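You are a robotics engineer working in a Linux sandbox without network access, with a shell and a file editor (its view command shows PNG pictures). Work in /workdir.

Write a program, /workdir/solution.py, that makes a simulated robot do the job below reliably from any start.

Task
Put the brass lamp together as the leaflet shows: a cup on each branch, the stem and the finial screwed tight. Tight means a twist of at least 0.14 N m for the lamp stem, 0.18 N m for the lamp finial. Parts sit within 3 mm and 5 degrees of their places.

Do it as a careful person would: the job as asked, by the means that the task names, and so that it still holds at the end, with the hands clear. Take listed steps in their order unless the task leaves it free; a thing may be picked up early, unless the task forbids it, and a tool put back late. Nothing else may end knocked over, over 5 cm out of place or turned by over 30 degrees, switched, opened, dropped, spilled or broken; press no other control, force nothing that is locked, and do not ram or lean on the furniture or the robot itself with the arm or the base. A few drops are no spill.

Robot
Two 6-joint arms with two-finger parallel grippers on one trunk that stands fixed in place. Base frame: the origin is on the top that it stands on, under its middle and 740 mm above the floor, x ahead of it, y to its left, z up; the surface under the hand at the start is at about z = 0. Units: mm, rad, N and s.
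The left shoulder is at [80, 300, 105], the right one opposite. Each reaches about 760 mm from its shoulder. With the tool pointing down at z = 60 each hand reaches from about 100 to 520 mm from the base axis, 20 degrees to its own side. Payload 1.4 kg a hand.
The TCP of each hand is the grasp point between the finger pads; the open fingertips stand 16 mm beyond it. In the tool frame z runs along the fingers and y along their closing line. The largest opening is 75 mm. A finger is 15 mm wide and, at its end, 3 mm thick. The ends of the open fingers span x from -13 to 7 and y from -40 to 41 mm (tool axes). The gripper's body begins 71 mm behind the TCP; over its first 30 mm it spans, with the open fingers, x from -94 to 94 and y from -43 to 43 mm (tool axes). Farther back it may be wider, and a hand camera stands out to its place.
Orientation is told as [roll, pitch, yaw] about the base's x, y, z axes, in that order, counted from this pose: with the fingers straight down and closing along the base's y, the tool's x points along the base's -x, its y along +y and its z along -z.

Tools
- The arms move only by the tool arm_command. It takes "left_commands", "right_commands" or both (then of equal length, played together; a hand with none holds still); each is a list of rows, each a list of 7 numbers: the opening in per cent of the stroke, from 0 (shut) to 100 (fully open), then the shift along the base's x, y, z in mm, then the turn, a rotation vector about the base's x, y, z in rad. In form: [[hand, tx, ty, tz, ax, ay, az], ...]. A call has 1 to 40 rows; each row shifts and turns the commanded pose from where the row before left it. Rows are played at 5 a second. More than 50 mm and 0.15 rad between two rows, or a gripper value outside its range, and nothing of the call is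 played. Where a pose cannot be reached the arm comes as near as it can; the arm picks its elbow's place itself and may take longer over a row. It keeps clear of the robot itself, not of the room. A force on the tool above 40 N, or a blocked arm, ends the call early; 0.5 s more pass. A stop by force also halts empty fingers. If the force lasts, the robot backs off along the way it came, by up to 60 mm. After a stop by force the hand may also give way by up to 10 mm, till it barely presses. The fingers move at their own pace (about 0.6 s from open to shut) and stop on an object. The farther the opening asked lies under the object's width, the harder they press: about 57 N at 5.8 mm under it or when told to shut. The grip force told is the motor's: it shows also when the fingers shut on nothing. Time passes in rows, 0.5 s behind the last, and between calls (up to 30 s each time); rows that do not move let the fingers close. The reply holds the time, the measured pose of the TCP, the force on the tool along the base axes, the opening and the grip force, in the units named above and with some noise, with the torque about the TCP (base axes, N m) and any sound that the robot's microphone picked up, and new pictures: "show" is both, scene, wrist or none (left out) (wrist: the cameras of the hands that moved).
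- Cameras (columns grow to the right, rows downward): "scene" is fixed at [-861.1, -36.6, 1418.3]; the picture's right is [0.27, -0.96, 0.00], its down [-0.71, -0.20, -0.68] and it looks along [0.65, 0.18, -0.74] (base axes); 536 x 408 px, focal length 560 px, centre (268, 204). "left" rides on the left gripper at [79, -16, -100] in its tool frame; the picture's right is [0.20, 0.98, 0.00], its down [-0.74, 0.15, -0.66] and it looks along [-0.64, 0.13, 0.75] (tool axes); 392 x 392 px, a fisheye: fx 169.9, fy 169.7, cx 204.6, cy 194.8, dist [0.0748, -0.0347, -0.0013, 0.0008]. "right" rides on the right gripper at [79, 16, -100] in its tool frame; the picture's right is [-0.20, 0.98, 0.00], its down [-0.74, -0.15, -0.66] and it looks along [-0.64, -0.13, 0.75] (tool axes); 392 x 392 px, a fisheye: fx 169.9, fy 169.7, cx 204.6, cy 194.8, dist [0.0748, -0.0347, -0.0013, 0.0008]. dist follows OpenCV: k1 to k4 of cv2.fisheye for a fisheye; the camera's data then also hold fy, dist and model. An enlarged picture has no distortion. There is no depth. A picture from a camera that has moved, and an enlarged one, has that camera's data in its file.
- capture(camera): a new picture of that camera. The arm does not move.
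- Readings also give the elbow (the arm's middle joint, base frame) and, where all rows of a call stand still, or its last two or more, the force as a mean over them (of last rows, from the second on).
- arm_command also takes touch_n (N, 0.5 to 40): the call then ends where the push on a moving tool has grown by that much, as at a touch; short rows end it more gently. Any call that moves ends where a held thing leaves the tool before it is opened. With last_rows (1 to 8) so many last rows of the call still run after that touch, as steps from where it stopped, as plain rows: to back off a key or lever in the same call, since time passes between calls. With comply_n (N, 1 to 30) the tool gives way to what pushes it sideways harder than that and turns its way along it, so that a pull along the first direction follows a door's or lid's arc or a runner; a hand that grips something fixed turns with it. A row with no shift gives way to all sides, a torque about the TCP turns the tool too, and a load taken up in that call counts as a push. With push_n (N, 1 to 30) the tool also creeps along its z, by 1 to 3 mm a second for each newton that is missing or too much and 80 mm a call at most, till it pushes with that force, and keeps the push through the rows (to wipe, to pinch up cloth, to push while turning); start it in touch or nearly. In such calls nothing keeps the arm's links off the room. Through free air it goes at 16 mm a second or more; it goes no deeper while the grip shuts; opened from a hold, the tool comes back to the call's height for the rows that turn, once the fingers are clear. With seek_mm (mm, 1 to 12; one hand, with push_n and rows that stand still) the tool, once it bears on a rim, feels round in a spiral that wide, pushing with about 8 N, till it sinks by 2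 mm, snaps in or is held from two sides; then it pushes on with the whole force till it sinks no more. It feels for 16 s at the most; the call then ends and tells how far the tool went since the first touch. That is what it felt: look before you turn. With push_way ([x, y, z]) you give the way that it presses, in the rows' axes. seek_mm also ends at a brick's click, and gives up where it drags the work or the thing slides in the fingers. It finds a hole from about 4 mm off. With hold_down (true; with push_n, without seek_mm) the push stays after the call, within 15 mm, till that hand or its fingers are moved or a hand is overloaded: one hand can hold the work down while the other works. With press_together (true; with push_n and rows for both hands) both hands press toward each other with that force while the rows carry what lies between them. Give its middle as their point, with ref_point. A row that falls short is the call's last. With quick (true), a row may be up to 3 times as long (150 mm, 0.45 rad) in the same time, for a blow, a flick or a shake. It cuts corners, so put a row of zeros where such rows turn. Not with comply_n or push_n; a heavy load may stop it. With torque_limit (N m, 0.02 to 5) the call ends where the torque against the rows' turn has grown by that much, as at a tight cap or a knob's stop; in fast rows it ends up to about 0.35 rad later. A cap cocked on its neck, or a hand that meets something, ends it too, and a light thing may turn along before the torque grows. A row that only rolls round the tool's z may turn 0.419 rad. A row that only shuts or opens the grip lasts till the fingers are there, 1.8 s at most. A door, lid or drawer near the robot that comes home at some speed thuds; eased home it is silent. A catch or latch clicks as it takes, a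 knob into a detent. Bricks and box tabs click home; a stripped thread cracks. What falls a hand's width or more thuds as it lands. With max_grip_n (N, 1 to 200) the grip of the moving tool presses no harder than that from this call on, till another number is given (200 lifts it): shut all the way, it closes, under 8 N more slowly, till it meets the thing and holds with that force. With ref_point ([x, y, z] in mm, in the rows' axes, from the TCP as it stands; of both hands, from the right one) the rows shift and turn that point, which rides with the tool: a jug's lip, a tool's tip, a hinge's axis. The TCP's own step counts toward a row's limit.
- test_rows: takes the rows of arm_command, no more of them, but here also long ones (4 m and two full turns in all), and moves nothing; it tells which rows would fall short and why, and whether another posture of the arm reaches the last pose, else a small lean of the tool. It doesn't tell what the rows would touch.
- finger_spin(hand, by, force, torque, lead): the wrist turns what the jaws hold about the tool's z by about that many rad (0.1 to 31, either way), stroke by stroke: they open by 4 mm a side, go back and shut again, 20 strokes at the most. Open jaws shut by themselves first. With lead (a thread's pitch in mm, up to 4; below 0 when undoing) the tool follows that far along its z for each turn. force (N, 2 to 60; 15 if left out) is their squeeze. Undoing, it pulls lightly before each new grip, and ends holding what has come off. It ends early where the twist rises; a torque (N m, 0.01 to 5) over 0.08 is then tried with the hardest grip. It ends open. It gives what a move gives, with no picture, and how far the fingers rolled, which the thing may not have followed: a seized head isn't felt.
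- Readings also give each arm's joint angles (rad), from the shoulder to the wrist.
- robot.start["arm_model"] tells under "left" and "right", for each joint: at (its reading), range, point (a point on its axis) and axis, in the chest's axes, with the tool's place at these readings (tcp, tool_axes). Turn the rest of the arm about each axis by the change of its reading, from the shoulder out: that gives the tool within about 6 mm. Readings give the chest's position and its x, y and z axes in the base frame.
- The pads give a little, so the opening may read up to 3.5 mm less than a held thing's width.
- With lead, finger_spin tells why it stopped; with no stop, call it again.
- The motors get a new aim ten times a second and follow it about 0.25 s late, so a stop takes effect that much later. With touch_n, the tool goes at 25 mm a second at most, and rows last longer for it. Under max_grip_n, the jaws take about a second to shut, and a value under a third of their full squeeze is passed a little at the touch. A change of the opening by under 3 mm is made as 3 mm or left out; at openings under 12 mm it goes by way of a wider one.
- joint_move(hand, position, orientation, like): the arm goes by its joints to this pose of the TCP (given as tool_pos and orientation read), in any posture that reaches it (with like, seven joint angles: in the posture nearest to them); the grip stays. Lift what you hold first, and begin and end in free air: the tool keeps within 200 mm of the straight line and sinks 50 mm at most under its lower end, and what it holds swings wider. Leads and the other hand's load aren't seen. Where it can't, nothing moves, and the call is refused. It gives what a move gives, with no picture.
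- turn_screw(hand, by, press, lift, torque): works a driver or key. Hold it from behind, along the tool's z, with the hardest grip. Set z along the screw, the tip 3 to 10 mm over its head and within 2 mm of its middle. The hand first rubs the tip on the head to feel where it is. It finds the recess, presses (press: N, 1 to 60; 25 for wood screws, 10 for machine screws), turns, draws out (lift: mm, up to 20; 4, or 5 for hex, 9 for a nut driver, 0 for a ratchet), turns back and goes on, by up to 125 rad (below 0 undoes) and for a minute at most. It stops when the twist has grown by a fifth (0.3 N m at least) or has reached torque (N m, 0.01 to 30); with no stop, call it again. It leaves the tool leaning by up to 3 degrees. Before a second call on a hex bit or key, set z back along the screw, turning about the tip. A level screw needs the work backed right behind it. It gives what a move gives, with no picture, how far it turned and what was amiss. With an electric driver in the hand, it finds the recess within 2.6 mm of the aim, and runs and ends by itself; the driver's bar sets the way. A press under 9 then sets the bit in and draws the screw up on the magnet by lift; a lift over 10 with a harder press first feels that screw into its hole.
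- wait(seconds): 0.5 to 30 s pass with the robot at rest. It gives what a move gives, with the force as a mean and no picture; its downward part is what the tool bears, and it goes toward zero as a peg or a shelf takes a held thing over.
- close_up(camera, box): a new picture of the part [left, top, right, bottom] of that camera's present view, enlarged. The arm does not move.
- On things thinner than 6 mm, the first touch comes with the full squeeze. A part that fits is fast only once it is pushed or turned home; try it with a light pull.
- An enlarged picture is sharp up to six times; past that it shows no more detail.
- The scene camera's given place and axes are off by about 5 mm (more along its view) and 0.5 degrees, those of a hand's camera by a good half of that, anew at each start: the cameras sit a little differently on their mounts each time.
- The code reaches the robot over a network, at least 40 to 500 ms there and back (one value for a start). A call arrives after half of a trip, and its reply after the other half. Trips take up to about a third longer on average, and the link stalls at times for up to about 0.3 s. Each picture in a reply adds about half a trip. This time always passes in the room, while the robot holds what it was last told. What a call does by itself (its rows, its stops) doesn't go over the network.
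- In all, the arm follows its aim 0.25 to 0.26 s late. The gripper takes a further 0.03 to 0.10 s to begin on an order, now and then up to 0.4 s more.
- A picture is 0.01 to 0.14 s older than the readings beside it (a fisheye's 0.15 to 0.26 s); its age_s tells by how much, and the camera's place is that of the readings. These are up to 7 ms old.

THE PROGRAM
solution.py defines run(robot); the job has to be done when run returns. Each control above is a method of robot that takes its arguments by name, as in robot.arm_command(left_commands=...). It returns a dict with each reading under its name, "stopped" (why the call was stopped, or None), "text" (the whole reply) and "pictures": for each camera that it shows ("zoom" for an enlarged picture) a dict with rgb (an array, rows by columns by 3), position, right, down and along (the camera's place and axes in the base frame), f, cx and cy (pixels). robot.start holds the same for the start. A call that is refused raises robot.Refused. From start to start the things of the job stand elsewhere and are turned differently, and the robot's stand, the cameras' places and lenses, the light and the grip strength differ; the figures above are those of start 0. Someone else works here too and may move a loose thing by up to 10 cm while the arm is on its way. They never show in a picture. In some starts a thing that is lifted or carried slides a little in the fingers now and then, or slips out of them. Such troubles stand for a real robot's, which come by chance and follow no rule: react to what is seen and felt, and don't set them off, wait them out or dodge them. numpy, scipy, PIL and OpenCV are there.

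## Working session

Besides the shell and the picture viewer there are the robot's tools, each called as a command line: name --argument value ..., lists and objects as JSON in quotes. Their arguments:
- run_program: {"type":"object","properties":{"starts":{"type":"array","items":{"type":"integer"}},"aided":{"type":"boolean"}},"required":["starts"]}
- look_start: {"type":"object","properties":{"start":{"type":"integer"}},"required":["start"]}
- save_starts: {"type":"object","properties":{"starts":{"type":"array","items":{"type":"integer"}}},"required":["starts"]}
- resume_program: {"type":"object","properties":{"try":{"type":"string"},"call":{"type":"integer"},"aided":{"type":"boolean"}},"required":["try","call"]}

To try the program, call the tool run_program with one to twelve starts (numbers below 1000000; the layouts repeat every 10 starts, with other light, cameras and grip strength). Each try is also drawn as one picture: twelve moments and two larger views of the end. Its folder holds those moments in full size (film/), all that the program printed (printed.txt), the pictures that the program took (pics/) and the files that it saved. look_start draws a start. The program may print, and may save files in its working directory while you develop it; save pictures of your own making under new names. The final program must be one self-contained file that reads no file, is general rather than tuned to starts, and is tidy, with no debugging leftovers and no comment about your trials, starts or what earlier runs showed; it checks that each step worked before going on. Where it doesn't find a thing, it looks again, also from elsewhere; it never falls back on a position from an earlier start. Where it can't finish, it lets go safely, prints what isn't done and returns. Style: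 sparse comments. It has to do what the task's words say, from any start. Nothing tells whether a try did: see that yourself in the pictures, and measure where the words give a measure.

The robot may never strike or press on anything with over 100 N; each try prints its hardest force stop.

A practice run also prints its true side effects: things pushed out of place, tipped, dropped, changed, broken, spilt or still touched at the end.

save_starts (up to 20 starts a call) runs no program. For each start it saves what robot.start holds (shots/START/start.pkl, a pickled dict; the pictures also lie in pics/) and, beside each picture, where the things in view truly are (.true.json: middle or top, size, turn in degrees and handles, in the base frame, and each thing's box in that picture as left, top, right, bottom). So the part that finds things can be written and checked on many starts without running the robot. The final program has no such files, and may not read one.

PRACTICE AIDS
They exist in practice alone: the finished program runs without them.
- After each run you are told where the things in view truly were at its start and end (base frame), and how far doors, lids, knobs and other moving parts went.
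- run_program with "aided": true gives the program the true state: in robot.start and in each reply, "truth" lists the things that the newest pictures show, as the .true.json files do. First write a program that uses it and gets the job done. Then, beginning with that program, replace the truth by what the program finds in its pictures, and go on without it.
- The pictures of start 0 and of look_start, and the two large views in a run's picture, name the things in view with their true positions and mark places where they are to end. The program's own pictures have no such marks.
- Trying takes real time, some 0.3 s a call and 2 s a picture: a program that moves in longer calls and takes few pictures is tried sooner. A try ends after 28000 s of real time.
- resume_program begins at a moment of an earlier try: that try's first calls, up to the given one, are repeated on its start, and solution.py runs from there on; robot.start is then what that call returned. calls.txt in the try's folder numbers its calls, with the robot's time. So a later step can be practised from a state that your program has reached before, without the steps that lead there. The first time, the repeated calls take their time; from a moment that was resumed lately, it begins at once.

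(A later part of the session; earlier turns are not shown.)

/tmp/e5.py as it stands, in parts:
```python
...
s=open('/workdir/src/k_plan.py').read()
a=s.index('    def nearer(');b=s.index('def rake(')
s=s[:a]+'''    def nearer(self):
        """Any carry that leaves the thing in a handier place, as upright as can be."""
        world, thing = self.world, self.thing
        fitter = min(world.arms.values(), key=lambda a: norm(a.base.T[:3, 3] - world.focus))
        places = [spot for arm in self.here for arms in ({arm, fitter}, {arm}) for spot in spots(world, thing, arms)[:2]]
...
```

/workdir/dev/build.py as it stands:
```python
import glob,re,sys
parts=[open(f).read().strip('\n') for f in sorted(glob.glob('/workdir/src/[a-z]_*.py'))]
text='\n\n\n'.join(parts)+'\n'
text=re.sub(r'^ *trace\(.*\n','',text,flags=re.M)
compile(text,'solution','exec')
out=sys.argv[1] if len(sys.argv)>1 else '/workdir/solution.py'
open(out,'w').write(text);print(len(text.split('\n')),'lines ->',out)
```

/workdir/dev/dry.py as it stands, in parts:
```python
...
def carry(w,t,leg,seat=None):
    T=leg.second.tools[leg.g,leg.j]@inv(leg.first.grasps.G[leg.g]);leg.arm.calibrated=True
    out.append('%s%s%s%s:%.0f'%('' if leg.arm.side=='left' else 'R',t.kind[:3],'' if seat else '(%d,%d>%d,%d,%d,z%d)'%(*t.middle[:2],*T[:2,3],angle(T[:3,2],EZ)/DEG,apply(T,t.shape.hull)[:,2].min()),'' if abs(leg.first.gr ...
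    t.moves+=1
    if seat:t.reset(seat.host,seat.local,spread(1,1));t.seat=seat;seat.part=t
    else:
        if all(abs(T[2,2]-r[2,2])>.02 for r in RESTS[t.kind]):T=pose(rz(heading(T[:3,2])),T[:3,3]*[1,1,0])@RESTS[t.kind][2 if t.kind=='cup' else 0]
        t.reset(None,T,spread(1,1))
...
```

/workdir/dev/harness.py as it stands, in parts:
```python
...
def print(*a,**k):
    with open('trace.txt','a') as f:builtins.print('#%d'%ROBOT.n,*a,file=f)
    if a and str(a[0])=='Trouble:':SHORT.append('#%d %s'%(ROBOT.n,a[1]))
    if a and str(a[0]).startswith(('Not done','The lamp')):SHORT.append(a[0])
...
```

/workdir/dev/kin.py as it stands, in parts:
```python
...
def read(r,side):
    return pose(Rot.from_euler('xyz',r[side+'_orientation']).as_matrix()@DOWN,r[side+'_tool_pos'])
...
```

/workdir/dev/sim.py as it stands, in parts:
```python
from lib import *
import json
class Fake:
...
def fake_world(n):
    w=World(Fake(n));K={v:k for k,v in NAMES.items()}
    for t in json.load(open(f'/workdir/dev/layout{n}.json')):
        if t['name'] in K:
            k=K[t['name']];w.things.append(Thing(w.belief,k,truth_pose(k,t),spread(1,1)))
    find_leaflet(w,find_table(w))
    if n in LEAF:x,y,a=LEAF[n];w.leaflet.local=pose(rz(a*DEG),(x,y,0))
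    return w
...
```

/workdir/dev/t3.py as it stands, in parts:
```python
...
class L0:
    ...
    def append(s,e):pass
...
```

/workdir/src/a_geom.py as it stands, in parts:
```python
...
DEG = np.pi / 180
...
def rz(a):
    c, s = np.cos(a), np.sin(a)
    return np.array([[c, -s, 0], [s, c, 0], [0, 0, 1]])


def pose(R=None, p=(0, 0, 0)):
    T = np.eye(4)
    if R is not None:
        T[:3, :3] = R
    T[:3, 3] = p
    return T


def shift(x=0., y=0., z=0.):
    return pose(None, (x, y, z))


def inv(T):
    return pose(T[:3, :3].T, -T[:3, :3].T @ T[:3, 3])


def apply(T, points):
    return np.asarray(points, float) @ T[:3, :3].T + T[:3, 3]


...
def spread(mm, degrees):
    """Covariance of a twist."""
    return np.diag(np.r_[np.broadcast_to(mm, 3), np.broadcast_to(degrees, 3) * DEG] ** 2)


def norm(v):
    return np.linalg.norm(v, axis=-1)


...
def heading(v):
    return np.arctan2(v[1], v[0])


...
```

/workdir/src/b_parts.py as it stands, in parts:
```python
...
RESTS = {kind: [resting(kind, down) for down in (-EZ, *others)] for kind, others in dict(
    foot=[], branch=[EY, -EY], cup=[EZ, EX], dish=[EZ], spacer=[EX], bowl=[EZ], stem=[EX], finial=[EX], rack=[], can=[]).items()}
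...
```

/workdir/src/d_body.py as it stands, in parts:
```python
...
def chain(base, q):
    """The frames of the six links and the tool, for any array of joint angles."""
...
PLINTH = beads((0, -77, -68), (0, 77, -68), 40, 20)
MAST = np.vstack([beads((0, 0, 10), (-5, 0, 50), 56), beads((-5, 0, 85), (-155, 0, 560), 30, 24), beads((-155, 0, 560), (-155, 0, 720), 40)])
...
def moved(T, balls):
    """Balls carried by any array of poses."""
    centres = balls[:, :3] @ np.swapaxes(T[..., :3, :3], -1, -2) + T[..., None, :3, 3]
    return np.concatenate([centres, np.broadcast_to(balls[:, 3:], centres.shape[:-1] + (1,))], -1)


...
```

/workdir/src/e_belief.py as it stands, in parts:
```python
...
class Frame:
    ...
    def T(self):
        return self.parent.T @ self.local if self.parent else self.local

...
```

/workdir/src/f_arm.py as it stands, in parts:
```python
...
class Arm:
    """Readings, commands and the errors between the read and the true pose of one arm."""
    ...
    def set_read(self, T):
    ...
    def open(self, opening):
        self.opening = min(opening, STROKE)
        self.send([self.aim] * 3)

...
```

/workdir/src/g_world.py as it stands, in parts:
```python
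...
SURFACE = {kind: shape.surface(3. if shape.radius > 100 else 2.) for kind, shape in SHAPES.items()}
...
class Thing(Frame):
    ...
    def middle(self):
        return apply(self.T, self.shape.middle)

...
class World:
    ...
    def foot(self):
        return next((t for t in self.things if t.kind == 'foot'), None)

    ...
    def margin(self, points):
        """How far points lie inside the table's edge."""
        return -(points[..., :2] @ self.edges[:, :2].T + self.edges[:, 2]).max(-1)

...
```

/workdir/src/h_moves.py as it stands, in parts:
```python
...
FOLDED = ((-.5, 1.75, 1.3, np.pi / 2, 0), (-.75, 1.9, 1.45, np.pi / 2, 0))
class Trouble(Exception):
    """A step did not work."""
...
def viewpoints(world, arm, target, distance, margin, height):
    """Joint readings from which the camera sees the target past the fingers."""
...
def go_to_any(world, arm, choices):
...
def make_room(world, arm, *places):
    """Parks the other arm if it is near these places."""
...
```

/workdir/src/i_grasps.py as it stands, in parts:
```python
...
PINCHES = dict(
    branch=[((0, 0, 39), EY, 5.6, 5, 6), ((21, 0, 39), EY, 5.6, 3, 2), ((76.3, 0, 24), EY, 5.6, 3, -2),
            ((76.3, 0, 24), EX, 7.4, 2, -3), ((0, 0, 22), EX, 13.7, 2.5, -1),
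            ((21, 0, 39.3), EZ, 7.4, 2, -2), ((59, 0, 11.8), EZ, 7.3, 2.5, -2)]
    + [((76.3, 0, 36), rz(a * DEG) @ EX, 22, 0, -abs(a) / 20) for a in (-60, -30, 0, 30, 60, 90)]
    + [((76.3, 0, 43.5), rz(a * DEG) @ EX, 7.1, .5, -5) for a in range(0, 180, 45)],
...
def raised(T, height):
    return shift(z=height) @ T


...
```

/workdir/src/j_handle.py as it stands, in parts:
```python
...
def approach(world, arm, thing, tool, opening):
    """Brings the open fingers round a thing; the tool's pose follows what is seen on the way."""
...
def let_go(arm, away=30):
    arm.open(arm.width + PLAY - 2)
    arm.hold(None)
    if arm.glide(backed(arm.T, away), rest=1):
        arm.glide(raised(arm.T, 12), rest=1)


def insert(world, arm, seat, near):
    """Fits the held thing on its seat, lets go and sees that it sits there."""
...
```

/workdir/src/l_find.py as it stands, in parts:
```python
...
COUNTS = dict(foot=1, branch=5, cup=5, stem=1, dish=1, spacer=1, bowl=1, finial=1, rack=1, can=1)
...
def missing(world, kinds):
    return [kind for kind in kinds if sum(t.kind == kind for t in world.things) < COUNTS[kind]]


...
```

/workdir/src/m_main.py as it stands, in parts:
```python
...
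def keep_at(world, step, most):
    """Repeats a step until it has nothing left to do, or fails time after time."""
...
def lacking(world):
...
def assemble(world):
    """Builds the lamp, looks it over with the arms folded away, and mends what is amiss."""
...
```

View /workdir/view/a.png

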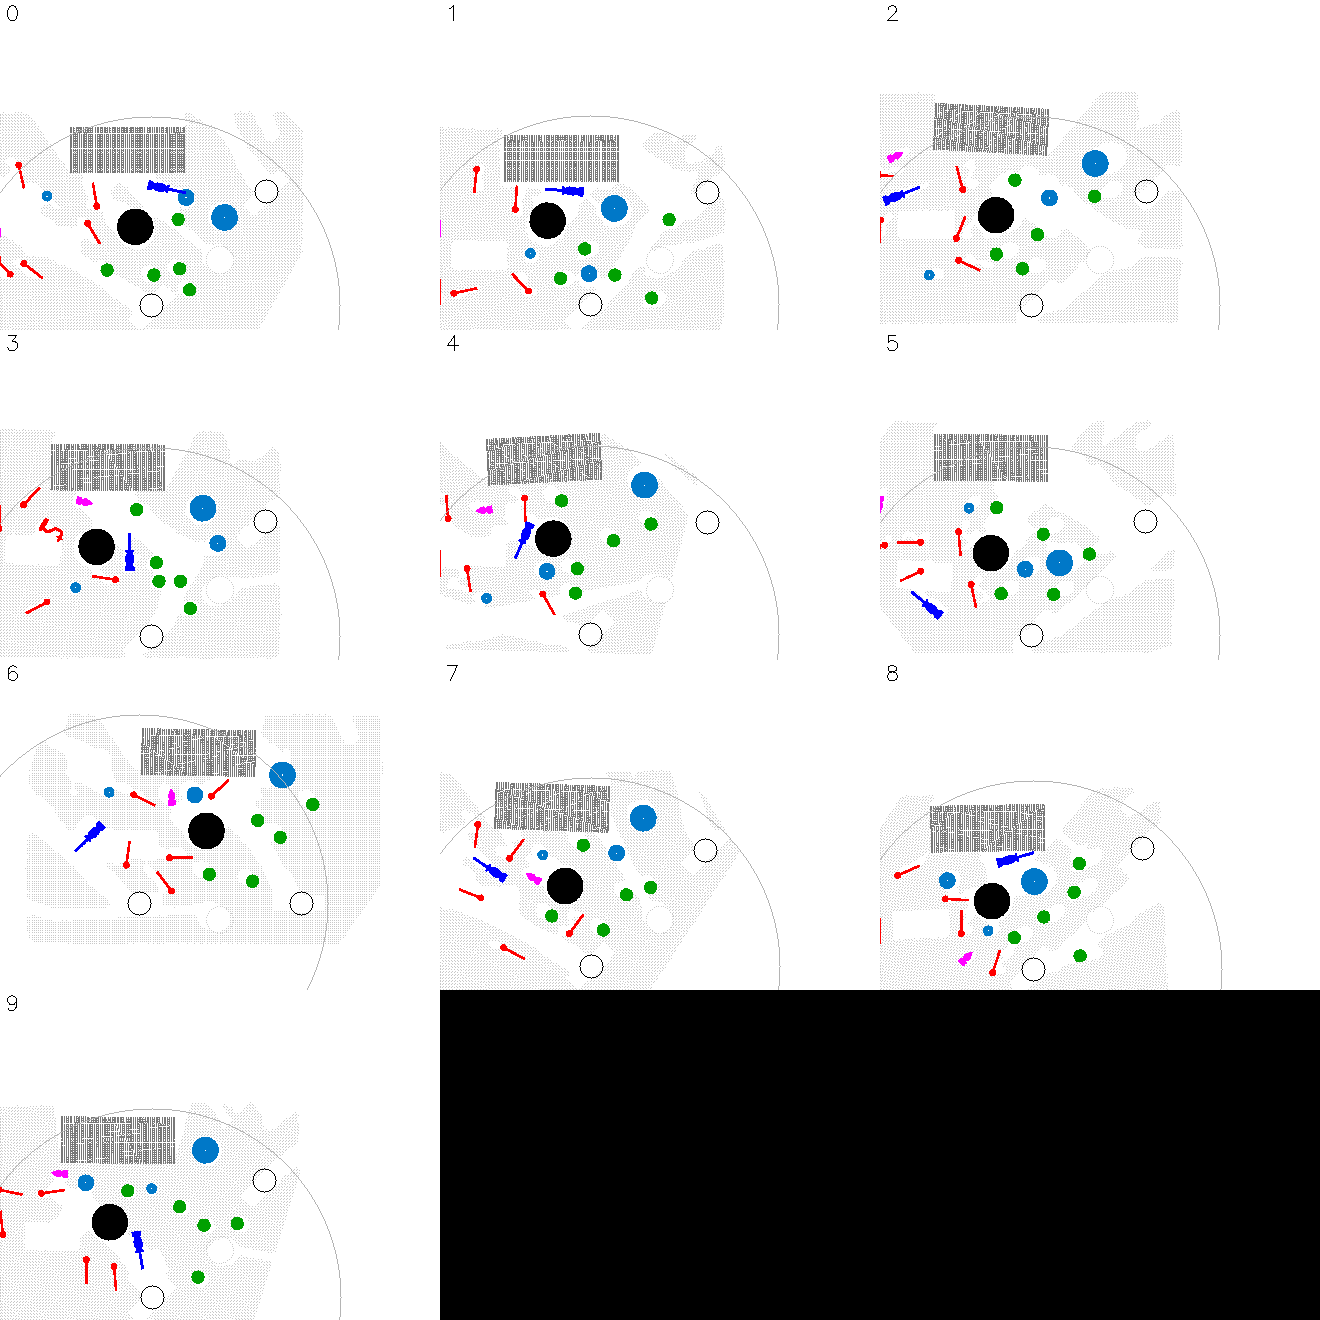

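```bash
cd /workdir/dev; export OMP_NUM_THREADS=1; python - <<'EOF'
exec(open('dry.py').read().split("if __name__=='__main__':\n  for n")[0])
rel={}
for n in range(10):
    w=fake_world(n);a=0 if n==6 else -45*DEG;R=rz(-a);f=R@w.foot.T[:3,3];L=R@w.leaflet.T[:3,3]
    back=w.wall.T[:3,3]@w.wall.T[:3,0]
    print(n,'foot',f.round(),'back',round(back),'leaf-foot',(L-f).round())
    for t in w.things:
        rel.setdefault(t.kind,[]).append(np.r_[(R@t.middle-f)[:2],(R@t.middle)[0]-back,norm(t.middle[:2]-[60,300])])
    d=[(round(cKDTree(apply(a_.T,SURFACE[a_.kind])[:,:2]).query(apply(b.T,SURFACE[b.kind])[:,:2])[0].min()),a_.kind,b.kind) for i,a_ in enumerate(w.things) for b in w.things[:i]]
    print('   gaps',sorted(d)[:4])
for k,v in rel.items():
    v=np.array(v);print(k,'dx',v[:,0].min().round(),v[:,0].max().round(),'dy',v[:,1].min().round(),v[:,1].max().round(),'x-back',v[:,2].min().round(),v[:,2].max().round(),'reach',v[:,3].min().round(),np.sort(v[:,3])[-3:].round())
EOF
grep -h "truth: .*rack" ../runs/04[012]_start*/trace.txt | head -0; for d in ../runs/042_start1{30,31,33,34,26,37,29} ../runs/041_start1{32,35,28}; do python - $d <<'EOF'
import sys,glob,pickle,re
sys.path.insert(0,'/workdir/dev');import harness as H;from harness import *
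import __main__
for k,v in vars(H).items():setattr(__main__,k,v) if not k.startswith('__') else 0
f=sorted(glob.glob(sys.argv[1]+'/ck*.pkl'),key=lambda s:int(re.findall(r'\d+',s)[-1]))[0]
w=pickle.load(open(f,'rb'));a=0 if sys.argv[1][-1]=='6' else -45*DEG;R=rz(-a);fo=R@w.foot.T[:3,3]
print(sys.argv[1][-3:],[(t.kind,(R@t.T[:3,3]-fo).round().tolist(),round((heading(t.T[:3,0])-a)/DEG)) for t in w.things if t.kind in('rack','can')],(R@w.leaflet.T[:3,3]-fo).round(),f)
EOF
done
```

```text
0 foot [122. 314.   0.] back 548 leaf-foot [200.  30.  -0.]
   gaps [(0, 'stem', 'dish'), (35, 'dish', 'cup'), (41, 'cup', 'cup'), (42, 'branch', 'branch')]
1 foot [139. 419.   0.] back 513 leaf-foot [146. -49.  -0.]
   gaps [(41, 'dish', 'cup'), (44, 'cup', 'dish'), (46, 'stem', 'foot'), (51, 'branch', 'foot')]
2 foot [165. 385.   0.] back 622 leaf-foot [233.  24.  -0.]
   gaps [(46, 'finial', 'branch'), (47, 'branch', 'foot'), (48, 'stem', 'branch'), (51, 'bowl', 'cup')]
3 foot [162. 456.   0.] back 596 leaf-foot [209. -42.  -0.]
   gaps [(25, 'cup', 'cup'), (34, 'cup', 'cup'), (39, 'stem', 'branch'), (41, 'branch', 'foot')]
4 foot [180. 400.   0.] back 609 leaf-foot [209.  35.  -0.]
   gaps [(1, 'stem', 'branch'), (19, 'stem', 'foot'), (29, 'dish', 'foot'), (44, 'spacer', 'branch')]
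5 foot [136. 404.   0.] back 628 leaf-foot [268.   1.  -0.]
   gaps [(35, 'branch', 'branch'), (44, 'branch', 'foot'), (45, 'bowl', 'cup'), (46, 'dish', 'foot')]
6 foot [330.  50.   0.] back 747 leaf-foot [205.  31.  -0.]
   gaps [(21, 'dish', 'branch'), (43, 'branch', 'foot'), (45, 'dish', 'foot'), (45, 'finial', 'dish')]
7 foot [129. 350.   0.] back 554 leaf-foot [207.  49.  -0.]
   gaps [(25, 'finial', 'foot'), (34, 'cup', 'foot'), (36, 'stem', 'branch'), (47, 'stem', 'branch')]
8 foot [ 91. 396.   0.] back 479 leaf-foot [186.   5.  -0.]
   gaps [(21, 'branch', 'foot'), (27, 'spacer', 'foot'), (28, 'dish', 'branch'), (35, 'branch', 'branch')]
9 foot [110. 406.   0.] back 540 leaf-foot [218. -33.  -0.]
   gaps [(24, 'stem', 'foot'), (43, 'finial', 'branch'), (43, 'finial', 'dish'), (46, 'cup', 'foot')]
foot dx 0.0 0.0 dy 0.0 0.0 x-back -492.0 -374.0 reach 296.0 [368. 378. 388.]
branch dx -272.0 194.0 dy -45.0 489.0 x-back -669.0 -225.0 reach 125.0 [704. 718. 738.]
cup dx -280.0 168.0 dy -472.0 104.0 x-back -664.0 -267.0 reach 114.0 [538. 578. 742.]
dish dx -194.0 148.0 dy -449.0 161.0 x-back -568.0 -282.0 reach 115.0 [453. 459. 489.]
spacer dx -227.0 166.0 dy -157.0 361.0 x-back -680.0 -274.0 reach 221.0 [451. 525. 559.]
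bowl dx -35.0 260.0 dy -395.0 -161.0 x-back -527.0 -169.0 reach 290.0 [582. 587. 714.]
stem dx -188.0 156.0 dy -122.0 436.0 x-back -680.0 -233.0 reach 179.0 [436. 526. 632.]
finial dx -204.0 217.0 dy 44.0 529.0 x-back -593.0 -240.0 reach 253.0 [657. 742. 747.]
```

```bash
cd /workdir/dev; cat trace.txt | tail -12; rm -f trace.txt
```

```text
#0 130 [('can', [370.0, -513.0, 0.0], 45), ('rack', [-50.0, 302.0, 0.0], -90)] [215.  56.   0.] ../runs/042_start130/ck155.pkl
#0 131 [('can', [287.0, -550.0, 0.0], 45), ('rack', [-117.0, 252.0, -0.0], -91)] [124. -15.   0.] ../runs/042_start131/ck264.pkl
#0 133 [('can', [378.0, -600.0, -0.0], 45), ('rack', [-9.0, 225.0, -0.0], -93)] [222. -57.  -0.] ../runs/042_start133/ck82.pkl
#0 134 [('can', [343.0, -538.0, -0.0], 45), ('rack', [-60.0, 270.0, -0.0], -90)] [212.  49.  -0.] ../runs/042_start134/ck81.pkl
#0 126 [('rack', [-59.0, 271.0, 0.0], -90)] [213.  37.  -0.] ../runs/042_start126/ck135.pkl
#0 137 [('can', [347.0, -541.0, -0.0], 45), ('rack', [-58.0, 270.0, -0.0], -90)] [192.  41.  -0.] ../runs/042_start137/ck90.pkl
#0 129 [('can', [372.0, -601.0, -0.0], 45), ('rack', [-38.0, 265.0, -0.0], -89)] [224. -45.  -0.] ../runs/042_start129/ck270.pkl
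#0 132 [('can', [353.0, -529.0, -0.0], 45), ('rack', [-43.0, 284.0, -0.0], -91)] [208.  56.  -0.] ../runs/041_start132/ck79.pkl
#0 135 [('can', [391.0, -544.0, -0.0], 45), ('rack', [-95.0, 260.0, -0.0], -95)] [264.   8.  -0.] ../runs/041_start135/ck98.pkl
#0 128 [('can', [354.0, -542.0, -0.0], 45), ('rack', [-70.0, 275.0, -0.0], -90)] [193.   5.  -0.] ../runs/041_start128/ck176.pkl
```

```bash
cd /workdir/dev; cat > dry2.py <<'EOF'
"""Kinematic dry run of the whole job on made-up layouts (no vision): python dry2.py SEED..."""
exec(open("lib.py").read());exec(open("sim.py").read().split("if __name__")[0].replace("from lib import *",""))
import sys,traceback,builtins
cv2.setNumThreads(1)
RANGES=dict(bowl=(-100,260,-400,-100),stem=(-200,160,-150,450),branch=(-275,200,-45,490),cup=(-280,170,-470,105),dish=(-200,170,-450,300),spacer=(-230,170,-300,400),finial=(-210,220,0,530))
Fake.Refused=KeyError
def made_up(seed):
    rng=np.random.default_rng(seed);n=seed%10;w=fake_world(n);a=0 if n==6 else -45*DEG;R=rz(a);f=w.foot.T[:3,3].copy()
    back=w.wall.T[:3,3]@w.wall.T[:3,0];mid=(R.T@f)[1]-30
    w.edges=np.array([np.r_[R[:2,0],-back],np.r_[-R[:2,0],back-850],np.r_[R[:2,1],-mid-650],np.r_[-R[:2,1],mid-650]])
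    w.foot.local=pose(rz(rng.uniform(0,7)),f+R@np.r_[rng.uniform(-25,20),rng.uniform(-25,25),0])
    old={t.kind:t.T for t in w.things if t.kind=='branch' and False}
    w.things=[w.foot]
    def add(k,T):w.things.append(Thing(w.belief,k,T,spread(1,1)))
    add('rack',pose(rz(a-90*DEG),f+R@np.r_[rng.uniform(-100,-20),rng.uniform(240,300),0]))
    add('can',shift(*f+R@[355,-545,0]))
    fixed=np.vstack([MAST[:2]]+[moved(x.told_base,PLINTH) for x in w.arms.values()])
    for k,(x0,x1,y0,y1) in RANGES.items():
        for _ in range(COUNTS[k]):
            for _ in range(5000):
                p=f+R@np.r_[rng.uniform(x0,x1),rng.uniform(y0,y1),0]
                rest=RESTS[k][1 if k in('stem','finial') else rng.integers(1,3) if k=='branch' and rng.random()<.04 else 0]
                T=pose(rz(rng.uniform(0,7)),p)@rest;pts=apply(T,SURFACE[k][::3])
                others=np.vstack([apply(t.T,SURFACE[t.kind][::3]) for t in w.things if t.kind!='rack']+w.props)[:,:2]
                rack=np.abs(apply(inv(w.things[1].T),pts)[:,:2])
                reach=min(norm(p[:2]-[60,300*s]) for s in((1,-1) if n==6 else(1,)))
                if cKDTree(others).query(pts[:,:2])[0].min()>22 and not (rack<[112,62]).all(1).any() and 112<reach<748 and (cdist(pts[:,:2],fixed[:,:2])-fixed[:,3]).min()>18 and w.margin(pts).min()>60:
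                    add(k,T);break
            else:raise SystemExit('no room')
    for x in w.arms.values():
        b=rng.normal(size=3)*[8,4,4];x.errors[12:15]=b;x.errors[3]=b[0]/240
        x.set_read(chain(x.told_base,np.r_[0,FOLDED[0]])[6]);x.aim=x.read.copy()
    return w
class Good:good=True;count=0;quality=.7
def _send(s,poses,openings=None,**k):
    s.set_read(poses[-1]);s.aim=poses[-1];s.rows_played=getattr(s,'rows_played',0)+len(poses)
    s.width=s.held_width if s.held else s.opening
def _shut(s,width):s.opening=0;s.width=width;return True
Arm.send=_send;Arm.accepts=lambda s,p:True;Arm.shut=_shut
World.look=lambda s,a,*t,**k:[True]*len(t);World.enlarge=lambda *a,**k:None;World.study=lambda *a,**k:Good
Fake.wait=lambda s,**k:None;_note=Arm.note;Arm.note=lambda s,r:r and _note(s,r)
def review(w):pass
def audit(w):w.shaken=False
def follow_foot(w):return True
_forget=World.forget
def forget(w,t):_forget(w,t);w.gone=getattr(w,'gone',[])+[t]
World.forget=forget
def search(w,kinds):
    for t in getattr(w,'gone',[]):
        T=t.T
        if getattr(t,'pull',None) is not None:T=shift(*45*t.pull)@T;t.pull=None
        elif all(abs(T[2,2]-r[2,2])>.02 for r in RESTS[t.kind]):
            T=pose(rz(heading(T[:3,2])),t.middle*[1,1,0])@min(RESTS[t.kind],key=lambda r:norm(r[2,:3]-T[2,:3]) if t.kind=='branch' else abs(r[2,2]-T[2,2]-.3))
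        w.things.append(Thing(w.belief,t.kind,T,spread(1,1)))
    w.gone=[];return not missing(w,kinds)
def found_on(w,s):return False
def calibrate(w,arm):
    n=0
    for _ in range(3):
        q=viewpoints(w,arm,w.foot.middle,(200,330),45,100);n+=bool(len(q)) and go_to_any(w,arm,q)
    if not n:raise Trouble('no viewpoint')
    arm.calibrated=True;out.append('CAL'+arm.side[0])
_plan=plan_rake
def plan_rake(w,t):
    r=_plan(w,t);t.pull=r[2];out.append('RAKE%s%s(%d,%d)'%(r[0].side[0],t.kind[:3],*t.middle[:2]));return r
def screw(w,arm,t,tool,width,arc):
    make_room(w,arm,t.middle);approach(w,arm,t,raised(tool,t.seat.bite),width+14);t.local=t.seat.local;arm.width=width;let_go(arm)
    out.append('%s:arc%d,w%d'%(arm.side[0],arc/DEG,width))
def trace(what,*a):
    if what=='carry':
        side,kind,m,_,to,seat,score,width=a
        out.append('%s%s%s%s:%.0f'%('R'*(side=='right'),kind[:3],'' if seat else '(%d,%d>%d,%d)'%(*m[:2],*to[:2]),'' if abs(width-PINCHES[kind][0][2])<.1 else '[%d]'%width,score))
def print(*a):out.append('!<%s>'%a[-1])
out=[]
if __name__=='__main__':
  for n in sys.argv[1:]:
    out=[];t0=time.process_time()
    try:
        w=made_up(int(n));keep_at(w,get_ready,4);keep_at(w,clear_round_foot,20);out.append('|');assemble(w)
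    except Exception:out.append(traceback.format_exc())
    builtins.print(n,lacking(w) or 'OK','%.0fs'%(time.process_time()-t0),*out,flush=True)
EOF
export OMP_NUM_THREADS=1; time python dry2.py 1000 1001 2>&1 | cut -c1-1500
```

```text
1000 OK 88s CALl | bra:29 bra:28 bra:24 bra:22 bra[22]:2 cup:28 !<no free path> cup:24 cup:27 cup:22 cup:23 Rcup:27 CALr Rcup:27 ste(204,189>355,460):20 ste:25 l:arc119,w29 dis:22 spa(185,241>360,520):24 spa:22 bow:23 fin[23]:20 r:arc110,w26
1001 OK 49s CALl bra(788,320>202,-237)[22]:-5 | bra:29 bra:28 bra:27 bra[22]:22 bra[22]:21 cup:28 cup:28 cup:28 cup:27 cup:27 ste:19 l:arc130,w29 dis:22 spa:22 bow:23 fin:25 l:arc100,w26
real	2m22.002s
user	2m20.000s
sys	0m0.354s
```

```bash
cd /workdir; python dev/build.py && cp solution.py dev/built_2.py; cd dev; export OMP_NUM_THREADS=1; nohup nice -n 15 python dry2.py $(seq 1002 1045) > dry_a.txt 2>&1 &
sleep 1
```

```text
2624 lines -> /workdir/solution.py
```

run_program --starts '[140,141,142,143,144,145,146,147,148,149]'

```text
start 140: the program ran to its end; ended at 1338 s after 1111 calls; force stops 0; side effects: none; picture: runs/043_start140/film.png
truly, at the start (base frame, mm): lamp foot middle [308.0, 136.0, 60.0], turned -49.0 degrees; lamp branch middle [548.0, 587.0, 21.0], turned 178.0 degrees; oil cup middle [133.0, 213.0, 16.0], turned 168.0 degrees; lamp branch middle [466.0, 520.0, 21.0], turned 7.0 degrees; oil cup middle [82.0, 129.0, 16.0], turned 149.0 degrees; lamp branch middle [743.0, 301.0, 21.0], turned -32.0 degrees; oil cup middle [1.0, 158.0, 16.0], turned 125.0 degrees; lamp branch middle [493.0, 162.0, 21.0], turned 145.0 degrees; oil cup middle [268.0, 323.0, 16.0], turned 103.0 degrees; lamp branch middle [406.0, 261.0, 21.0], turned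 -14.0 degrees; oil cup middle [216.0, 4.0, 16.0], turned 156.0 degrees; drip dish middle [253.0, -74.0, 5.0], turned -59.0 degrees; ball spacer middle [619.0, 288.0, 11.0], turned -93.0 degrees; oil bowl middle [100.0, -123.0, 11.0], turned 107.0 degrees; lamp stem middle [326.0, -46.0, 15.0], turned -147.0 degrees; lamp finial middle [668.0, 524.0, 13.0], turned -32.0 degrees
truly, at the end (base frame, mm): lamp foot middle [307.0, 136.0, 60.0], turned -50.0 degrees; lamp branch middle [302.0, 207.0, 112.0], turned 94.0 degrees; oil cup middle [375.0, 53.0, 138.0], turned 134.0 degrees; lamp branch middle [269.0, 77.0, 112.0], turned -122.0 degrees; oil cup middle [407.0, 177.0, 138.0], turned -170.0 degrees; lamp branch middle [351.0, 82.0, 112.0], turned -50.0 degrees; oil cup middle [250.0, 46.0, 138.0], turned -120.0 degrees; lamp branch middle [238.0, 154.0, 112.0], turned 166.0 degrees; oil cup middle [300.0, 243.0, 138.0], turned 77.0 degrees; lamp branch middle [372.0, 163.0, 112.0], turned 22.0 degrees; oil cup middle [203.0, 163.0, 138.0], turned 110.0 degrees; drip dish middle [306.0, 137.0, 189.0], turned -30.0 degrees; ball spacer middle [307.0, 136.0, 205.0], turned -126.0 degrees; oil bowl middle [307.0, 136.0, 227.0], turned 170.0 degrees; lamp stem middle [307.0, 136.0, 179.0], turned 140.0 degrees; lamp finial middle [307.0, 136.0, 267.0], turned -82.0 degrees
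Trouble: the cup is not where it was
The lamp is assembled.

start 141: the program ran to its end; ended at 1341 s after 1124 calls; force stops 0; side effects: none; picture: runs/043_start141/film.png
truly, at the start (base frame, mm): lamp foot middle [394.0, 198.0, 60.0], turned 35.0 degrees; lamp branch middle [422.0, 603.0, 21.0], turned 58.0 degrees; oil cup middle [-80.0, 120.0, 16.0], turned -152.0 degrees; lamp branch middle [532.0, 228.0, 21.0], turned 132.0 degrees; oil cup middle [207.0, 312.0, 16.0], turned 102.0 degrees; lamp branch middle [293.0, 430.0, 21.0], turned -180.0 degrees; oil cup middle [84.0, -128.0, 16.0], turned 40.0 degrees; lamp branch middle [497.0, 686.0, 21.0], turned -22.0 degrees; oil cup middle [223.0, 172.0, 16.0], turned 141.0 degrees; lamp branch middle [690.0, 283.0, 21.0], turned -50.0 degrees; oil cup middle [76.0, 159.0, 16.0], turned 65.0 degrees; drip dish middle [146.0, 224.0, 5.0], turned -121.0 degrees; ball spacer middle [351.0, 328.0, 11.0], turned -4.0 degrees; oil bowl middle [255.0, -11.0, 11.0], turned -112.0 degrees; lamp stem middle [431.0, 76.0, 14.0], turned 42.0 degrees; lamp finial middle [674.0, 535.0, 13.0], turned -148.0 degrees
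truly, at the end (base frame, mm): lamp foot middle [394.0, 198.0, 60.0], turned 35.0 degrees; lamp branch middle [452.0, 238.0, 112.0], turned 35.0 degrees; oil cup middle [364.0, 301.0, 138.0], turned -32.0 degrees; lamp branch middle [324.0, 199.0, 112.0], turned 179.0 degrees; oil cup middle [288.0, 199.0, 138.0], turned 32.0 degrees; lamp branch middle [374.0, 265.0, 112.0], turned 107.0 degrees; oil cup middle [483.0, 260.0, 138.0], turned 129.0 degrees; lamp branch middle [371.0, 131.0, 112.0], turned -109.0 degrees; oil cup middle [480.0, 133.0, 138.0], turned 113.0 degrees; lamp branch middle [450.0, 155.0, 112.0], turned -37.0 degrees; oil cup middle [359.0, 97.0, 138.0], turned -35.0 degrees; drip dish middle [394.0, 197.0, 189.0], turned -110.0 degrees; ball spacer middle [395.0, 197.0, 205.0], turned 25.0 degrees; oil bowl middle [395.0, 198.0, 227.0], turned -74.0 degrees; lamp stem middle [394.0, 198.0, 179.0], turned 130.0 degrees; lamp finial middle [394.0, 198.0, 267.0], turned 45.0 degrees
The lamp is assembled.

start 142: the program ran to its end; ended at 1693 s after 1397 calls; force stops 0; side effects: none; picture: runs/043_start142/film.png
truly, at the start (base frame, mm): lamp foot middle [389.0, 156.0, 60.0], turned -137.0 degrees; lamp branch middle [796.0, 356.0, 21.0], turned 41.0 degrees; oil cup middle [230.0, 98.0, 16.0], turned 23.0 degrees; lamp branch middle [333.0, 360.0, 21.0], turned 20.0 degrees; oil cup middle [179.0, 227.0, 16.0], turned -7.0 degrees; lamp branch middle [576.0, 158.0, 21.0], turned 150.0 degrees; oil cup middle [181.0, -152.0, 16.0], turned -161.0 degrees; oil cup middle [432.0, 15.0, 16.0], turned 38.0 degrees; lamp branch middle [446.0, 287.0, 21.0], turned 113.0 degrees; oil cup middle [286.0, 257.0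, 16.0], turned 97.0 degrees; drip dish middle [295.0, -29.0, 5.0], turned 180.0 degrees; ball spacer middle [406.0, 488.0, 11.0], turned -175.0 degrees; oil bowl middle [266.0, -239.0, 11.0], turned 81.0 degrees; lamp stem middle [690.0, 349.0, 14.0], turned -113.0 degrees; lamp finial middle [806.0, 266.0, 13.0], turned -18.0 degrees; furniture polish can middle [276.0, -474.0, 98.0], turned -135.0 degrees
truly, at the end (base frame, mm): lamp foot middle [389.0, 156.0, 60.0], turned -138.0 degrees; lamp branch middle [459.0, 164.0, 112.0], turned 6.0 degrees; oil cup middle [434.0, 59.0, 138.0], turned 0.0 degrees; lamp branch middle [404.0, 225.0, 112.0], turned 78.0 degrees; oil cup middle [412.0, 261.0, 138.0], turned -17.0 degrees; lamp branch middle [328.0, 191.0, 112.0], turned 150.0 degrees; oil cup middle [497.0, 168.0, 138.0], turned -103.0 degrees; lamp branch middle [419.0, 92.0, 112.0], turned -66.0 degrees; oil cup middle [296.0, 209.0, 138.0], turned 85.0 degrees; lamp branch middle [338.0, 108.0, 112.0], turned -138.0 degrees; oil cup middle [310.0, 83.0, 138.0], turned 112.0 degrees; drip dish middle [389.0, 156.0, 189.0], turned -156.0 degrees; ball spacer middle [390.0, 155.0, 205.0], turned 129.0 degrees; oil bowl middle [390.0, 156.0, 227.0], turned 130.0 degrees; lamp stem middle [389.0, 156.0, 179.0], turned 128.0 degrees; lamp finial middle [389.0, 156.0, 267.0], turned 9.0 degrees
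Trouble: the branch cannot be set down as it is held
Trouble: stopped in row 6 (left hand): the held thing left the tool; the commanded pose is now the measured one
Trouble: left hand out of reach, approached as far as the arm can
Trouble: left hand out of reach, approached as far as the arm can
Trouble: stopped in row 6 (left hand): the held thing left the tool; the commanded pose is now the measured one
The lamp is assembled.

start 143: the program ran to its end; ended at 1501 s after 1140 calls; force stops 0; side effects: none; picture: runs/043_start143/film.png
truly, at the start (base frame, mm): lamp foot middle [437.0, 208.0, 60.0], turned 131.0 degrees; lamp branch middle [435.0, 518.0, 21.0], turned -107.0 degrees; oil cup middle [127.0, 80.0, 16.0], turned -47.0 degrees; lamp branch middle [772.0, 394.0, 21.0], turned 146.0 degrees; oil cup middle [429.0, 6.0, 16.0], turned 128.0 degrees; lamp branch middle [740.0, 250.0, 21.0], turned 91.0 degrees; oil cup middle [30.0, 126.0, 16.0], turned 13.0 degrees; lamp branch middle [332.0, 267.0, 21.0], turned -144.0 degrees; oil cup middle [183.0, 136.0, 16.0], turned 63.0 degrees; lamp branch middle [595.0, 280.0, 9.0], turned -167.0 degrees; oil cup middle [239.0, 94.0, 16.0], turned -44.0 degrees; drip dish middle [127.0, -117.0, 5.0], turned -103.0 degrees; ball spacer middle [386.0, 370.0, 11.0], turned -149.0 degrees; oil bowl middle [258.0, -171.0, 11.0], turned 148.0 degrees; lamp stem middle [337.0, 135.0, 14.0], turned -45.0 degrees; lamp finial middle [586.0, 121.0, 13.0], turned -58.0 degrees
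truly, at the end (base frame, mm): lamp foot middle [437.0, 208.0, 60.0], turned 131.0 degrees; lamp branch middle [372.0, 180.0, 112.0], turned -157.0 degrees; oil cup middle [339.0, 166.0, 138.0], turned 5.0 degrees; lamp branch middle [390.0, 261.0, 112.0], turned 131.0 degrees; oil cup middle [493.0, 301.0, 138.0], turned 170.0 degrees; lamp branch middle [473.0, 269.0, 112.0], turned 59.0 degrees; oil cup middle [542.0, 184.0, 138.0], turned 67.0 degrees; lamp branch middle [444.0, 138.0, 112.0], turned -85.0 degrees; oil cup middle [367.0, 290.0, 138.0], turned 103.0 degrees; lamp branch middle [505.0, 193.0, 112.0], turned -13.0 degrees; oil cup middle [447.0, 101.0, 138.0], turned -27.0 degrees; drip dish middle [436.0, 209.0, 189.0], turned -21.0 degrees; ball spacer middle [437.0, 208.0, 205.0], turned -173.0 degrees; oil bowl middle [437.0, 209.0, 227.0], turned -156.0 degrees; lamp stem middle [437.0, 208.0, 179.0], turned 150.0 degrees; lamp finial middle [437.0, 208.0, 267.0], turned 68.0 degrees
Trouble: stopped in row 5 (left hand): the held thing left the tool; the commanded pose is now the measured one
The lamp is assembled.

start 144: the program ran to its end; ended at 1495 s after 1075 calls; force stops 0; side effects: none; picture: runs/043_start144/film.png
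truly, at the start (base frame, mm): lamp foot middle [410.0, 156.0, 60.0], turned -135.0 degrees; lamp branch middle [761.0, 364.0, 21.0], turned 141.0 degrees; oil cup middle [268.0, 168.0, 16.0], turned -120.0 degrees; lamp branch middle [662.0, 557.0, 21.0], turned 123.0 degrees; oil cup middle [200.0, -144.0, 16.0], turned -149.0 degrees; lamp branch middle [519.0, 485.0, 21.0], turned -35.0 degrees; oil cup middle [207.0, 235.0, 16.0], turned -72.0 degrees; lamp branch middle [564.0, 154.0, 21.0], turned -42.0 degrees; oil cup middle [490.0, 37.0, 16.0], turned -65.0 degrees; lamp branch middle [252.0, 334.0, 21.0], turned -14.0 degrees; oil cup middle [251.0, -1.0, 16.0], turned 158.0 degrees; drip dish middle [338.0, 256.0, 5.0], turned -28.0 degrees; ball spacer middle [420.0, 487.0, 11.0], turned 59.0 degrees; oil bowl middle [321.0, -226.0, 11.0], turned 125.0 degrees; lamp stem middle [482.0, 243.0, 16.0], turned 113.0 degrees; lamp finial middle [663.0, 269.0, 13.0], turned 142.0 degrees
truly, at the end (base frame, mm): lamp foot middle [410.0, 156.0, 60.0], turned -135.0 degrees; lamp branch middle [442.0, 93.0, 112.0], turned -63.0 degrees; oil cup middle [516.0, 173.0, 138.0], turned -143.0 degrees; lamp branch middle [421.0, 225.0, 112.0], turned 81.0 degrees; oil cup middle [428.0, 262.0, 138.0], turned -85.0 degrees; lamp branch middle [480.0, 167.0, 112.0], turned 9.0 degrees; oil cup middle [334.0, 80.0, 138.0], turned -121.0 degrees; lamp branch middle [360.0, 106.0, 112.0], turned -135.0 degrees; oil cup middle [315.0, 204.0, 138.0], turned -176.0 degrees; lamp branch middle [347.0, 188.0, 112.0], turned 153.0 degrees; oil cup middle [459.0, 60.0, 138.0], turned -176.0 degrees; drip dish middle [410.0, 156.0, 189.0], turned 38.0 degrees; ball spacer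 middle [410.0, 156.0, 205.0], turned 12.0 degrees; oil bowl middle [410.0, 156.0, 227.0], turned 164.0 degrees; lamp stem middle [410.0, 156.0, 179.0], turned -151.0 degrees; lamp finial middle [410.0, 156.0, 267.0], turned 48.0 degrees
The lamp is assembled.

start 145: the program ran to its end; ended at 1810 s after 1061 calls; force stops 0; side effects: none; picture: runs/043_start145/film.png
truly, at the start (base frame, mm): lamp foot middle [382.0, 190.0, 60.0], turned -138.0 degrees; lamp branch middle [703.0, 477.0, 21.0], turned -128.0 degrees; oil cup middle [486.0, 56.0, 16.0], turned -71.0 degrees; lamp branch middle [320.0, 344.0, 21.0], turned -33.0 degrees; oil cup middle [295.0, 3.0, 16.0], turned 52.0 degrees; lamp branch middle [494.0, 243.0, 21.0], turned -40.0 degrees; oil cup middle [110.0, 133.0, 16.0], turned 123.0 degrees; lamp branch middle [530.0, 455.0, 34.0], turned -109.0 degrees; oil cup middle [249.0, 269.0, 16.0], turned 35.0 degrees; lamp branch middle [620.0, 373.0, 21.0], turned -134.0 degrees; drip dish middle [250.0, 142.0, 5.0], turned -140.0 degrees; ball spacer middle [557.0, 130.0, 11.0], turned -76.0 degrees; oil bowl middle [177.0, 35.0, 11.0], turned 36.0 degrees; lamp stem middle [419.0, 493.0, 14.0], turned 5.0 degrees; lamp finial middle [800.0, 355.0, 13.0], turned -137.0 degrees; branch holder middle [497.0, 441.0, 13.0], turned -140.0 degrees
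truly, at the end (base frame, mm): lamp foot middle [382.0, 190.0, 60.0], turned -138.0 degrees; lamp branch middle [329.0, 143.0, 112.0], turned -138.0 degrees; oil cup middle [301.0, 118.0, 138.0], turned -94.0 degrees; lamp branch middle [397.0, 259.0, 112.0], turned 78.0 degrees; oil cup middle [289.0, 245.0, 138.0], turned 96.0 degrees; lamp branch middle [452.0, 198.0, 112.0], turned 6.0 degrees; oil cup middle [405.0, 295.0, 138.0], turned 163.0 degrees; lamp branch middle [410.0, 126.0, 112.0], turned -66.0 degrees; oil cup middle [425.0, 92.0, 138.0], turned 48.0 degrees; lamp branch middle [321.0, 226.0, 112.0], turned 150.0 degrees; oil cup middle [489.0, 202.0, 138.0], turned -168.0 degrees; drip dish middle [382.0, 191.0, 189.0], turned -142.0 degrees; ball spacer middle [382.0, 190.0, 205.0], turned -125.0 degrees; oil bowl middle [383.0, 190.0, 227.0], turned 87.0 degrees; lamp stem middle [382.0, 190.0, 179.0], turned -161.0 degrees; lamp finial middle [382.0, 190.0, 267.0], turned -159.0 degrees
Trouble: stopped in row 8 (left hand): the held thing left the tool; the commanded pose is now the measured one
The lamp is assembled.

start 146: the program ran to its end; ended at 1364 s after 1095 calls; force stops 0; side effects: none; picture: runs/043_start146/film.png
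truly, at the start (base frame, mm): lamp foot middle [330.0, 50.0, 60.0], turned -90.0 degrees; lamp branch middle [240.0, 342.0, 29.0], turned 172.0 degrees; oil cup middle [144.0, -121.0, 16.0], turned -124.0 degrees; lamp branch middle [137.0, 202.0, 21.0], turned -143.0 degrees; oil cup middle [169.0, 40.0, 16.0], turned 6.0 degrees; lamp branch middle [447.0, 286.0, 21.0], turned 63.0 degrees; oil cup middle [428.0, -344.0, 16.0], turned 90.0 degrees; lamp branch middle [231.0, 150.0, 21.0], turned 90.0 degrees; oil cup middle [369.0, -140.0, 16.0], turned -160.0 degrees; lamp branch middle [484.0, 5.0, 21.0], turned 133.0 degrees; oil cup middle [306.0, -223.0, 16.0], turned -156.0 degrees; drip dish middle [463.0, 93.0, 5.0], turned -134.0 degrees; ball spacer middle [473.0, 411.0, 11.0], turned 76.0 degrees; oil bowl middle [537.0, -231.0, 11.0], turned -99.0 degrees; lamp stem middle [304.0, 486.0, 14.0], turned 135.0 degrees; lamp finial middle [455.0, 179.0, 13.0], turned 93.0 degrees
truly, at the end (base frame, mm): lamp foot middle [330.0, 50.0, 60.0], turned -90.0 degrees; lamp branch middle [289.0, 107.0, 112.0], turned 126.0 degrees; oil cup middle [268.0, 138.0, 138.0], turned -83.0 degrees; lamp branch middle [330.0, -20.0, 112.0], turned -90.0 degrees; oil cup middle [394.0, 137.0, 138.0], turned 21.0 degrees; lamp branch middle [397.0, 28.0, 112.0], turned -18.0 degrees; oil cup middle [329.0, -57.0, 138.0], turned 128.0 degrees; lamp branch middle [372.0, 107.0, 112.0], turned 54.0 degrees; oil cup middle [432.0, 17.0, 138.0], turned -152.0 degrees; lamp branch middle [263.0, 29.0, 112.0], turned -162.0 degrees; oil cup middle [228.0, 17.0, 138.0], turned -156.0 degrees; drip dish middle [329.0, 51.0, 189.0], turned -99.0 degrees; ball spacer middle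 [331.0, 50.0, 205.0], turned 14.0 degrees; oil bowl middle [329.0, 50.0, 227.0], turned -56.0 degrees; lamp stem middle [330.0, 50.0, 179.0], turned 145.0 degrees; lamp finial middle [330.0, 50.0, 267.0], turned 16.0 degrees
Trouble: the branch has moved
Trouble: the branch is not where it was
The lamp is assembled.

start 147: the program ran to its end; ended at 1531 s after 1092 calls; force stops 0; side effects: none; picture: runs/043_start147/film.png
truly, at the start (base frame, mm): lamp foot middle [339.0, 156.0, 60.0], turned -135.0 degrees; oil cup middle [297.0, 270.0, 16.0], turned -46.0 degrees; lamp branch middle [306.0, 468.0, 21.0], turned 16.0 degrees; oil cup middle [109.0, -62.0, 16.0], turned -65.0 degrees; lamp branch middle [707.0, 249.0, 21.0], turned -53.0 degrees; oil cup middle [124.0, 173.0, 16.0], turned 162.0 degrees; lamp branch middle [210.0, 234.0, 21.0], turned 98.0 degrees; oil cup middle [397.0, 1.0, 16.0], turned -178.0 degrees; lamp branch middle [563.0, 190.0, 21.0], turned 98.0 degrees; oil cup middle [154.0, 20.0, 16.0], turned -54.0 degrees; drip dish middle [288.0, -65.0, 5.0], turned 128.0 degrees; ball spacer middle [479.0, 132.0, 11.0], turned -94.0 degrees; oil bowl middle [308.0, -226.0, 11.0], turned 46.0 degrees; lamp stem middle [586.0, 306.0, 14.0], turned 11.0 degrees; lamp finial middle [445.0, 217.0, 13.0], turned 102.0 degrees; branch holder middle [488.0, 389.0, 13.0], turned -135.0 degrees
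truly, at the end (base frame, mm): lamp foot middle [339.0, 156.0, 60.0], turned -135.0 degrees; lamp branch middle [277.0, 188.0, 112.0], turned 153.0 degrees; oil cup middle [387.0, 59.0, 138.0], turned -81.0 degrees; lamp branch middle [370.0, 93.0, 112.0], turned -63.0 degrees; oil cup middle [244.0, 206.0, 138.0], turned -16.0 degrees; lamp branch middle [409.0, 166.0, 112.0], turned 9.0 degrees; oil cup middle [357.0, 262.0, 138.0], turned -169.0 degrees; lamp branch middle [350.0, 225.0, 112.0], turned 81.0 degrees; oil cup middle [262.0, 80.0, 138.0], turned -171.0 degrees; lamp branch middle [289.0, 106.0, 112.0], turned -135.0 degrees; oil cup middle [446.0, 172.0, 138.0], turned 7.0 degrees; drip dish middle [339.0, 156.0, 189.0], turned 161.0 degrees; ball spacer middle [339.0, 155.0, 205.0], turned -15.0 degrees; oil bowl middle [340.0, 155.0, 227.0], turned 85.0 degrees; lamp stem middle [339.0, 156.0, 179.0], turned 165.0 degrees; lamp finial middle [339.0, 156.0, 267.0], turned 30.0 degrees
Trouble: the branch does not go home
The lamp is assembled.

start 148: the program ran to its end; ended at 1219 s after 980 calls; force stops 0; side effects: none; picture: runs/043_start148/film.png
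truly, at the start (base frame, mm): lamp foot middle [344.0, 216.0, 60.0], turned 137.0 degrees; lamp branch middle [652.0, 345.0, 21.0], turned 66.0 degrees; oil cup middle [192.0, 261.0, 16.0], turned -113.0 degrees; lamp branch middle [373.0, 353.0, 21.0], turned 132.0 degrees; oil cup middle [-34.0, 148.0, 16.0], turned -26.0 degrees; lamp branch middle [449.0, 302.0, 21.0], turned 39.0 degrees; oil cup middle [140.0, -12.0, 16.0], turned 55.0 degrees; lamp branch middle [615.0, 607.0, 21.0], turned -64.0 degrees; oil cup middle [162.0, 131.0, 16.0], turned 170.0 degrees; lamp branch middle [180.0, 377.0, 21.0], turned 114.0 degrees; oil cup middle [197.0, -104.0, 16.0], turned -78.0 degrees; drip dish middle [518.0, 270.0, 5.0], turned 71.0 degrees; ball spacer middle [281.0, 307.0, 11.0], turned -102.0 degrees; oil bowl middle [276.0, 57.0, 11.0], turned 51.0 degrees; lamp stem middle [386.0, 38.0, 14.0], turned -122.0 degrees; lamp finial middle [274.0, 435.0, 13.0], turned -2.0 degrees
truly, at the end (base frame, mm): lamp foot middle [344.0, 217.0, 60.0], turned 137.0 degrees; lamp branch middle [374.0, 280.0, 112.0], turned 65.0 degrees; oil cup middle [390.0, 314.0, 138.0], turned -36.0 degrees; lamp branch middle [293.0, 265.0, 112.0], turned 137.0 degrees; oil cup middle [451.0, 204.0, 138.0], turned 50.0 degrees; lamp branch middle [414.0, 208.0, 112.0], turned -7.0 degrees; oil cup middle [364.0, 111.0, 138.0], turned 90.0 degrees; lamp branch middle [357.0, 147.0, 112.0], turned -79.0 degrees; oil cup middle [251.0, 165.0, 138.0], turned 166.0 degrees; lamp branch middle [283.0, 183.0, 112.0], turned -151.0 degrees; oil cup middle [266.0, 290.0, 138.0], turned -9.0 degrees; drip dish middle [345.0, 217.0, 189.0], turned 77.0 degrees; ball spacer middle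 [345.0, 217.0, 205.0], turned -136.0 degrees; oil bowl middle [345.0, 217.0, 227.0], turned 72.0 degrees; lamp stem middle [344.0, 217.0, 179.0], turned 169.0 degrees; lamp finial middle [344.0, 217.0, 267.0], turned 33.0 degrees
The lamp is assembled.

start 149: the program ran to its end; ended at 1746 s after 1040 calls; force stops 0; side effects: none; picture: runs/043_start149/film.png
truly, at the start (base frame, mm): lamp foot middle [365.0, 209.0, 60.0], turned 38.0 degrees; lamp branch middle [599.0, 278.0, 21.0], turned 52.0 degrees; oil cup middle [398.0, 79.0, 16.0], turned -53.0 degrees; lamp branch middle [648.0, 492.0, 21.0], turned 140.0 degrees; oil cup middle [22.0, -115.0, 16.0], turned 21.0 degrees; lamp branch middle [306.0, 396.0, 21.0], turned -46.0 degrees; lamp branch middle [212.0, 341.0, 21.0], turned -41.0 degrees; oil cup middle [219.0, -12.0, 16.0], turned 123.0 degrees; lamp branch middle [713.0, 387.0, 21.0], turned 32.0 degrees; oil cup middle [-11.0, 129.0, 16.0], turned -47.0 degrees; drip dish middle [530.0, 165.0, 5.0], turned 82.0 degrees; ball spacer middle [340.0, 12.0, 11.0], turned 65.0 degrees; oil bowl middle [295.0, -229.0, 11.0], turned -124.0 degrees; lamp stem middle [214.0, 208.0, 14.0], turned 144.0 degrees; lamp finial middle [624.0, 208.0, 13.0], turned 129.0 degrees; branch holder middle [488.0, 389.0, 13.0], turned -135.0 degrees
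truly, at the end (base frame, mm): lamp foot middle [365.0, 209.0, 60.0], turned 38.0 degrees; lamp branch middle [420.0, 253.0, 112.0], turned 38.0 degrees; oil cup middle [328.0, 310.0, 138.0], turned -135.0 degrees; lamp branch middle [341.0, 275.0, 112.0], turned 110.0 degrees; oil cup middle [258.0, 206.0, 138.0], turned 45.0 degrees; lamp branch middle [294.0, 207.0, 112.0], turned -178.0 degrees; oil cup middle [449.0, 276.0, 138.0], turned 81.0 degrees; lamp branch middle [346.0, 141.0, 112.0], turned -106.0 degrees; oil cup middle [336.0, 106.0, 138.0], turned -62.0 degrees; lamp branch middle [423.0, 170.0, 112.0], turned -34.0 degrees; oil cup middle [453.0, 149.0, 138.0], turned 24.0 degrees; drip dish middle [365.0, 209.0, 189.0], turned 139.0 degrees; ball spacer middle [365.0, 209.0, 205.0], turned 89.0 degrees; oil bowl middle [365.0, 209.0, 227.0], turned -85.0 degrees; lamp stem middle [365.0, 209.0, 179.0], turned 177.0 degrees; lamp finial middle [365.0, 209.0, 267.0], turned 35.0 degrees
Trouble: the cup is not where it was
Trouble: stopped in row 14 (left hand): the held thing left the tool; the commanded pose is now the measured one
Trouble: the cup has moved
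The lamp is assembled.
```

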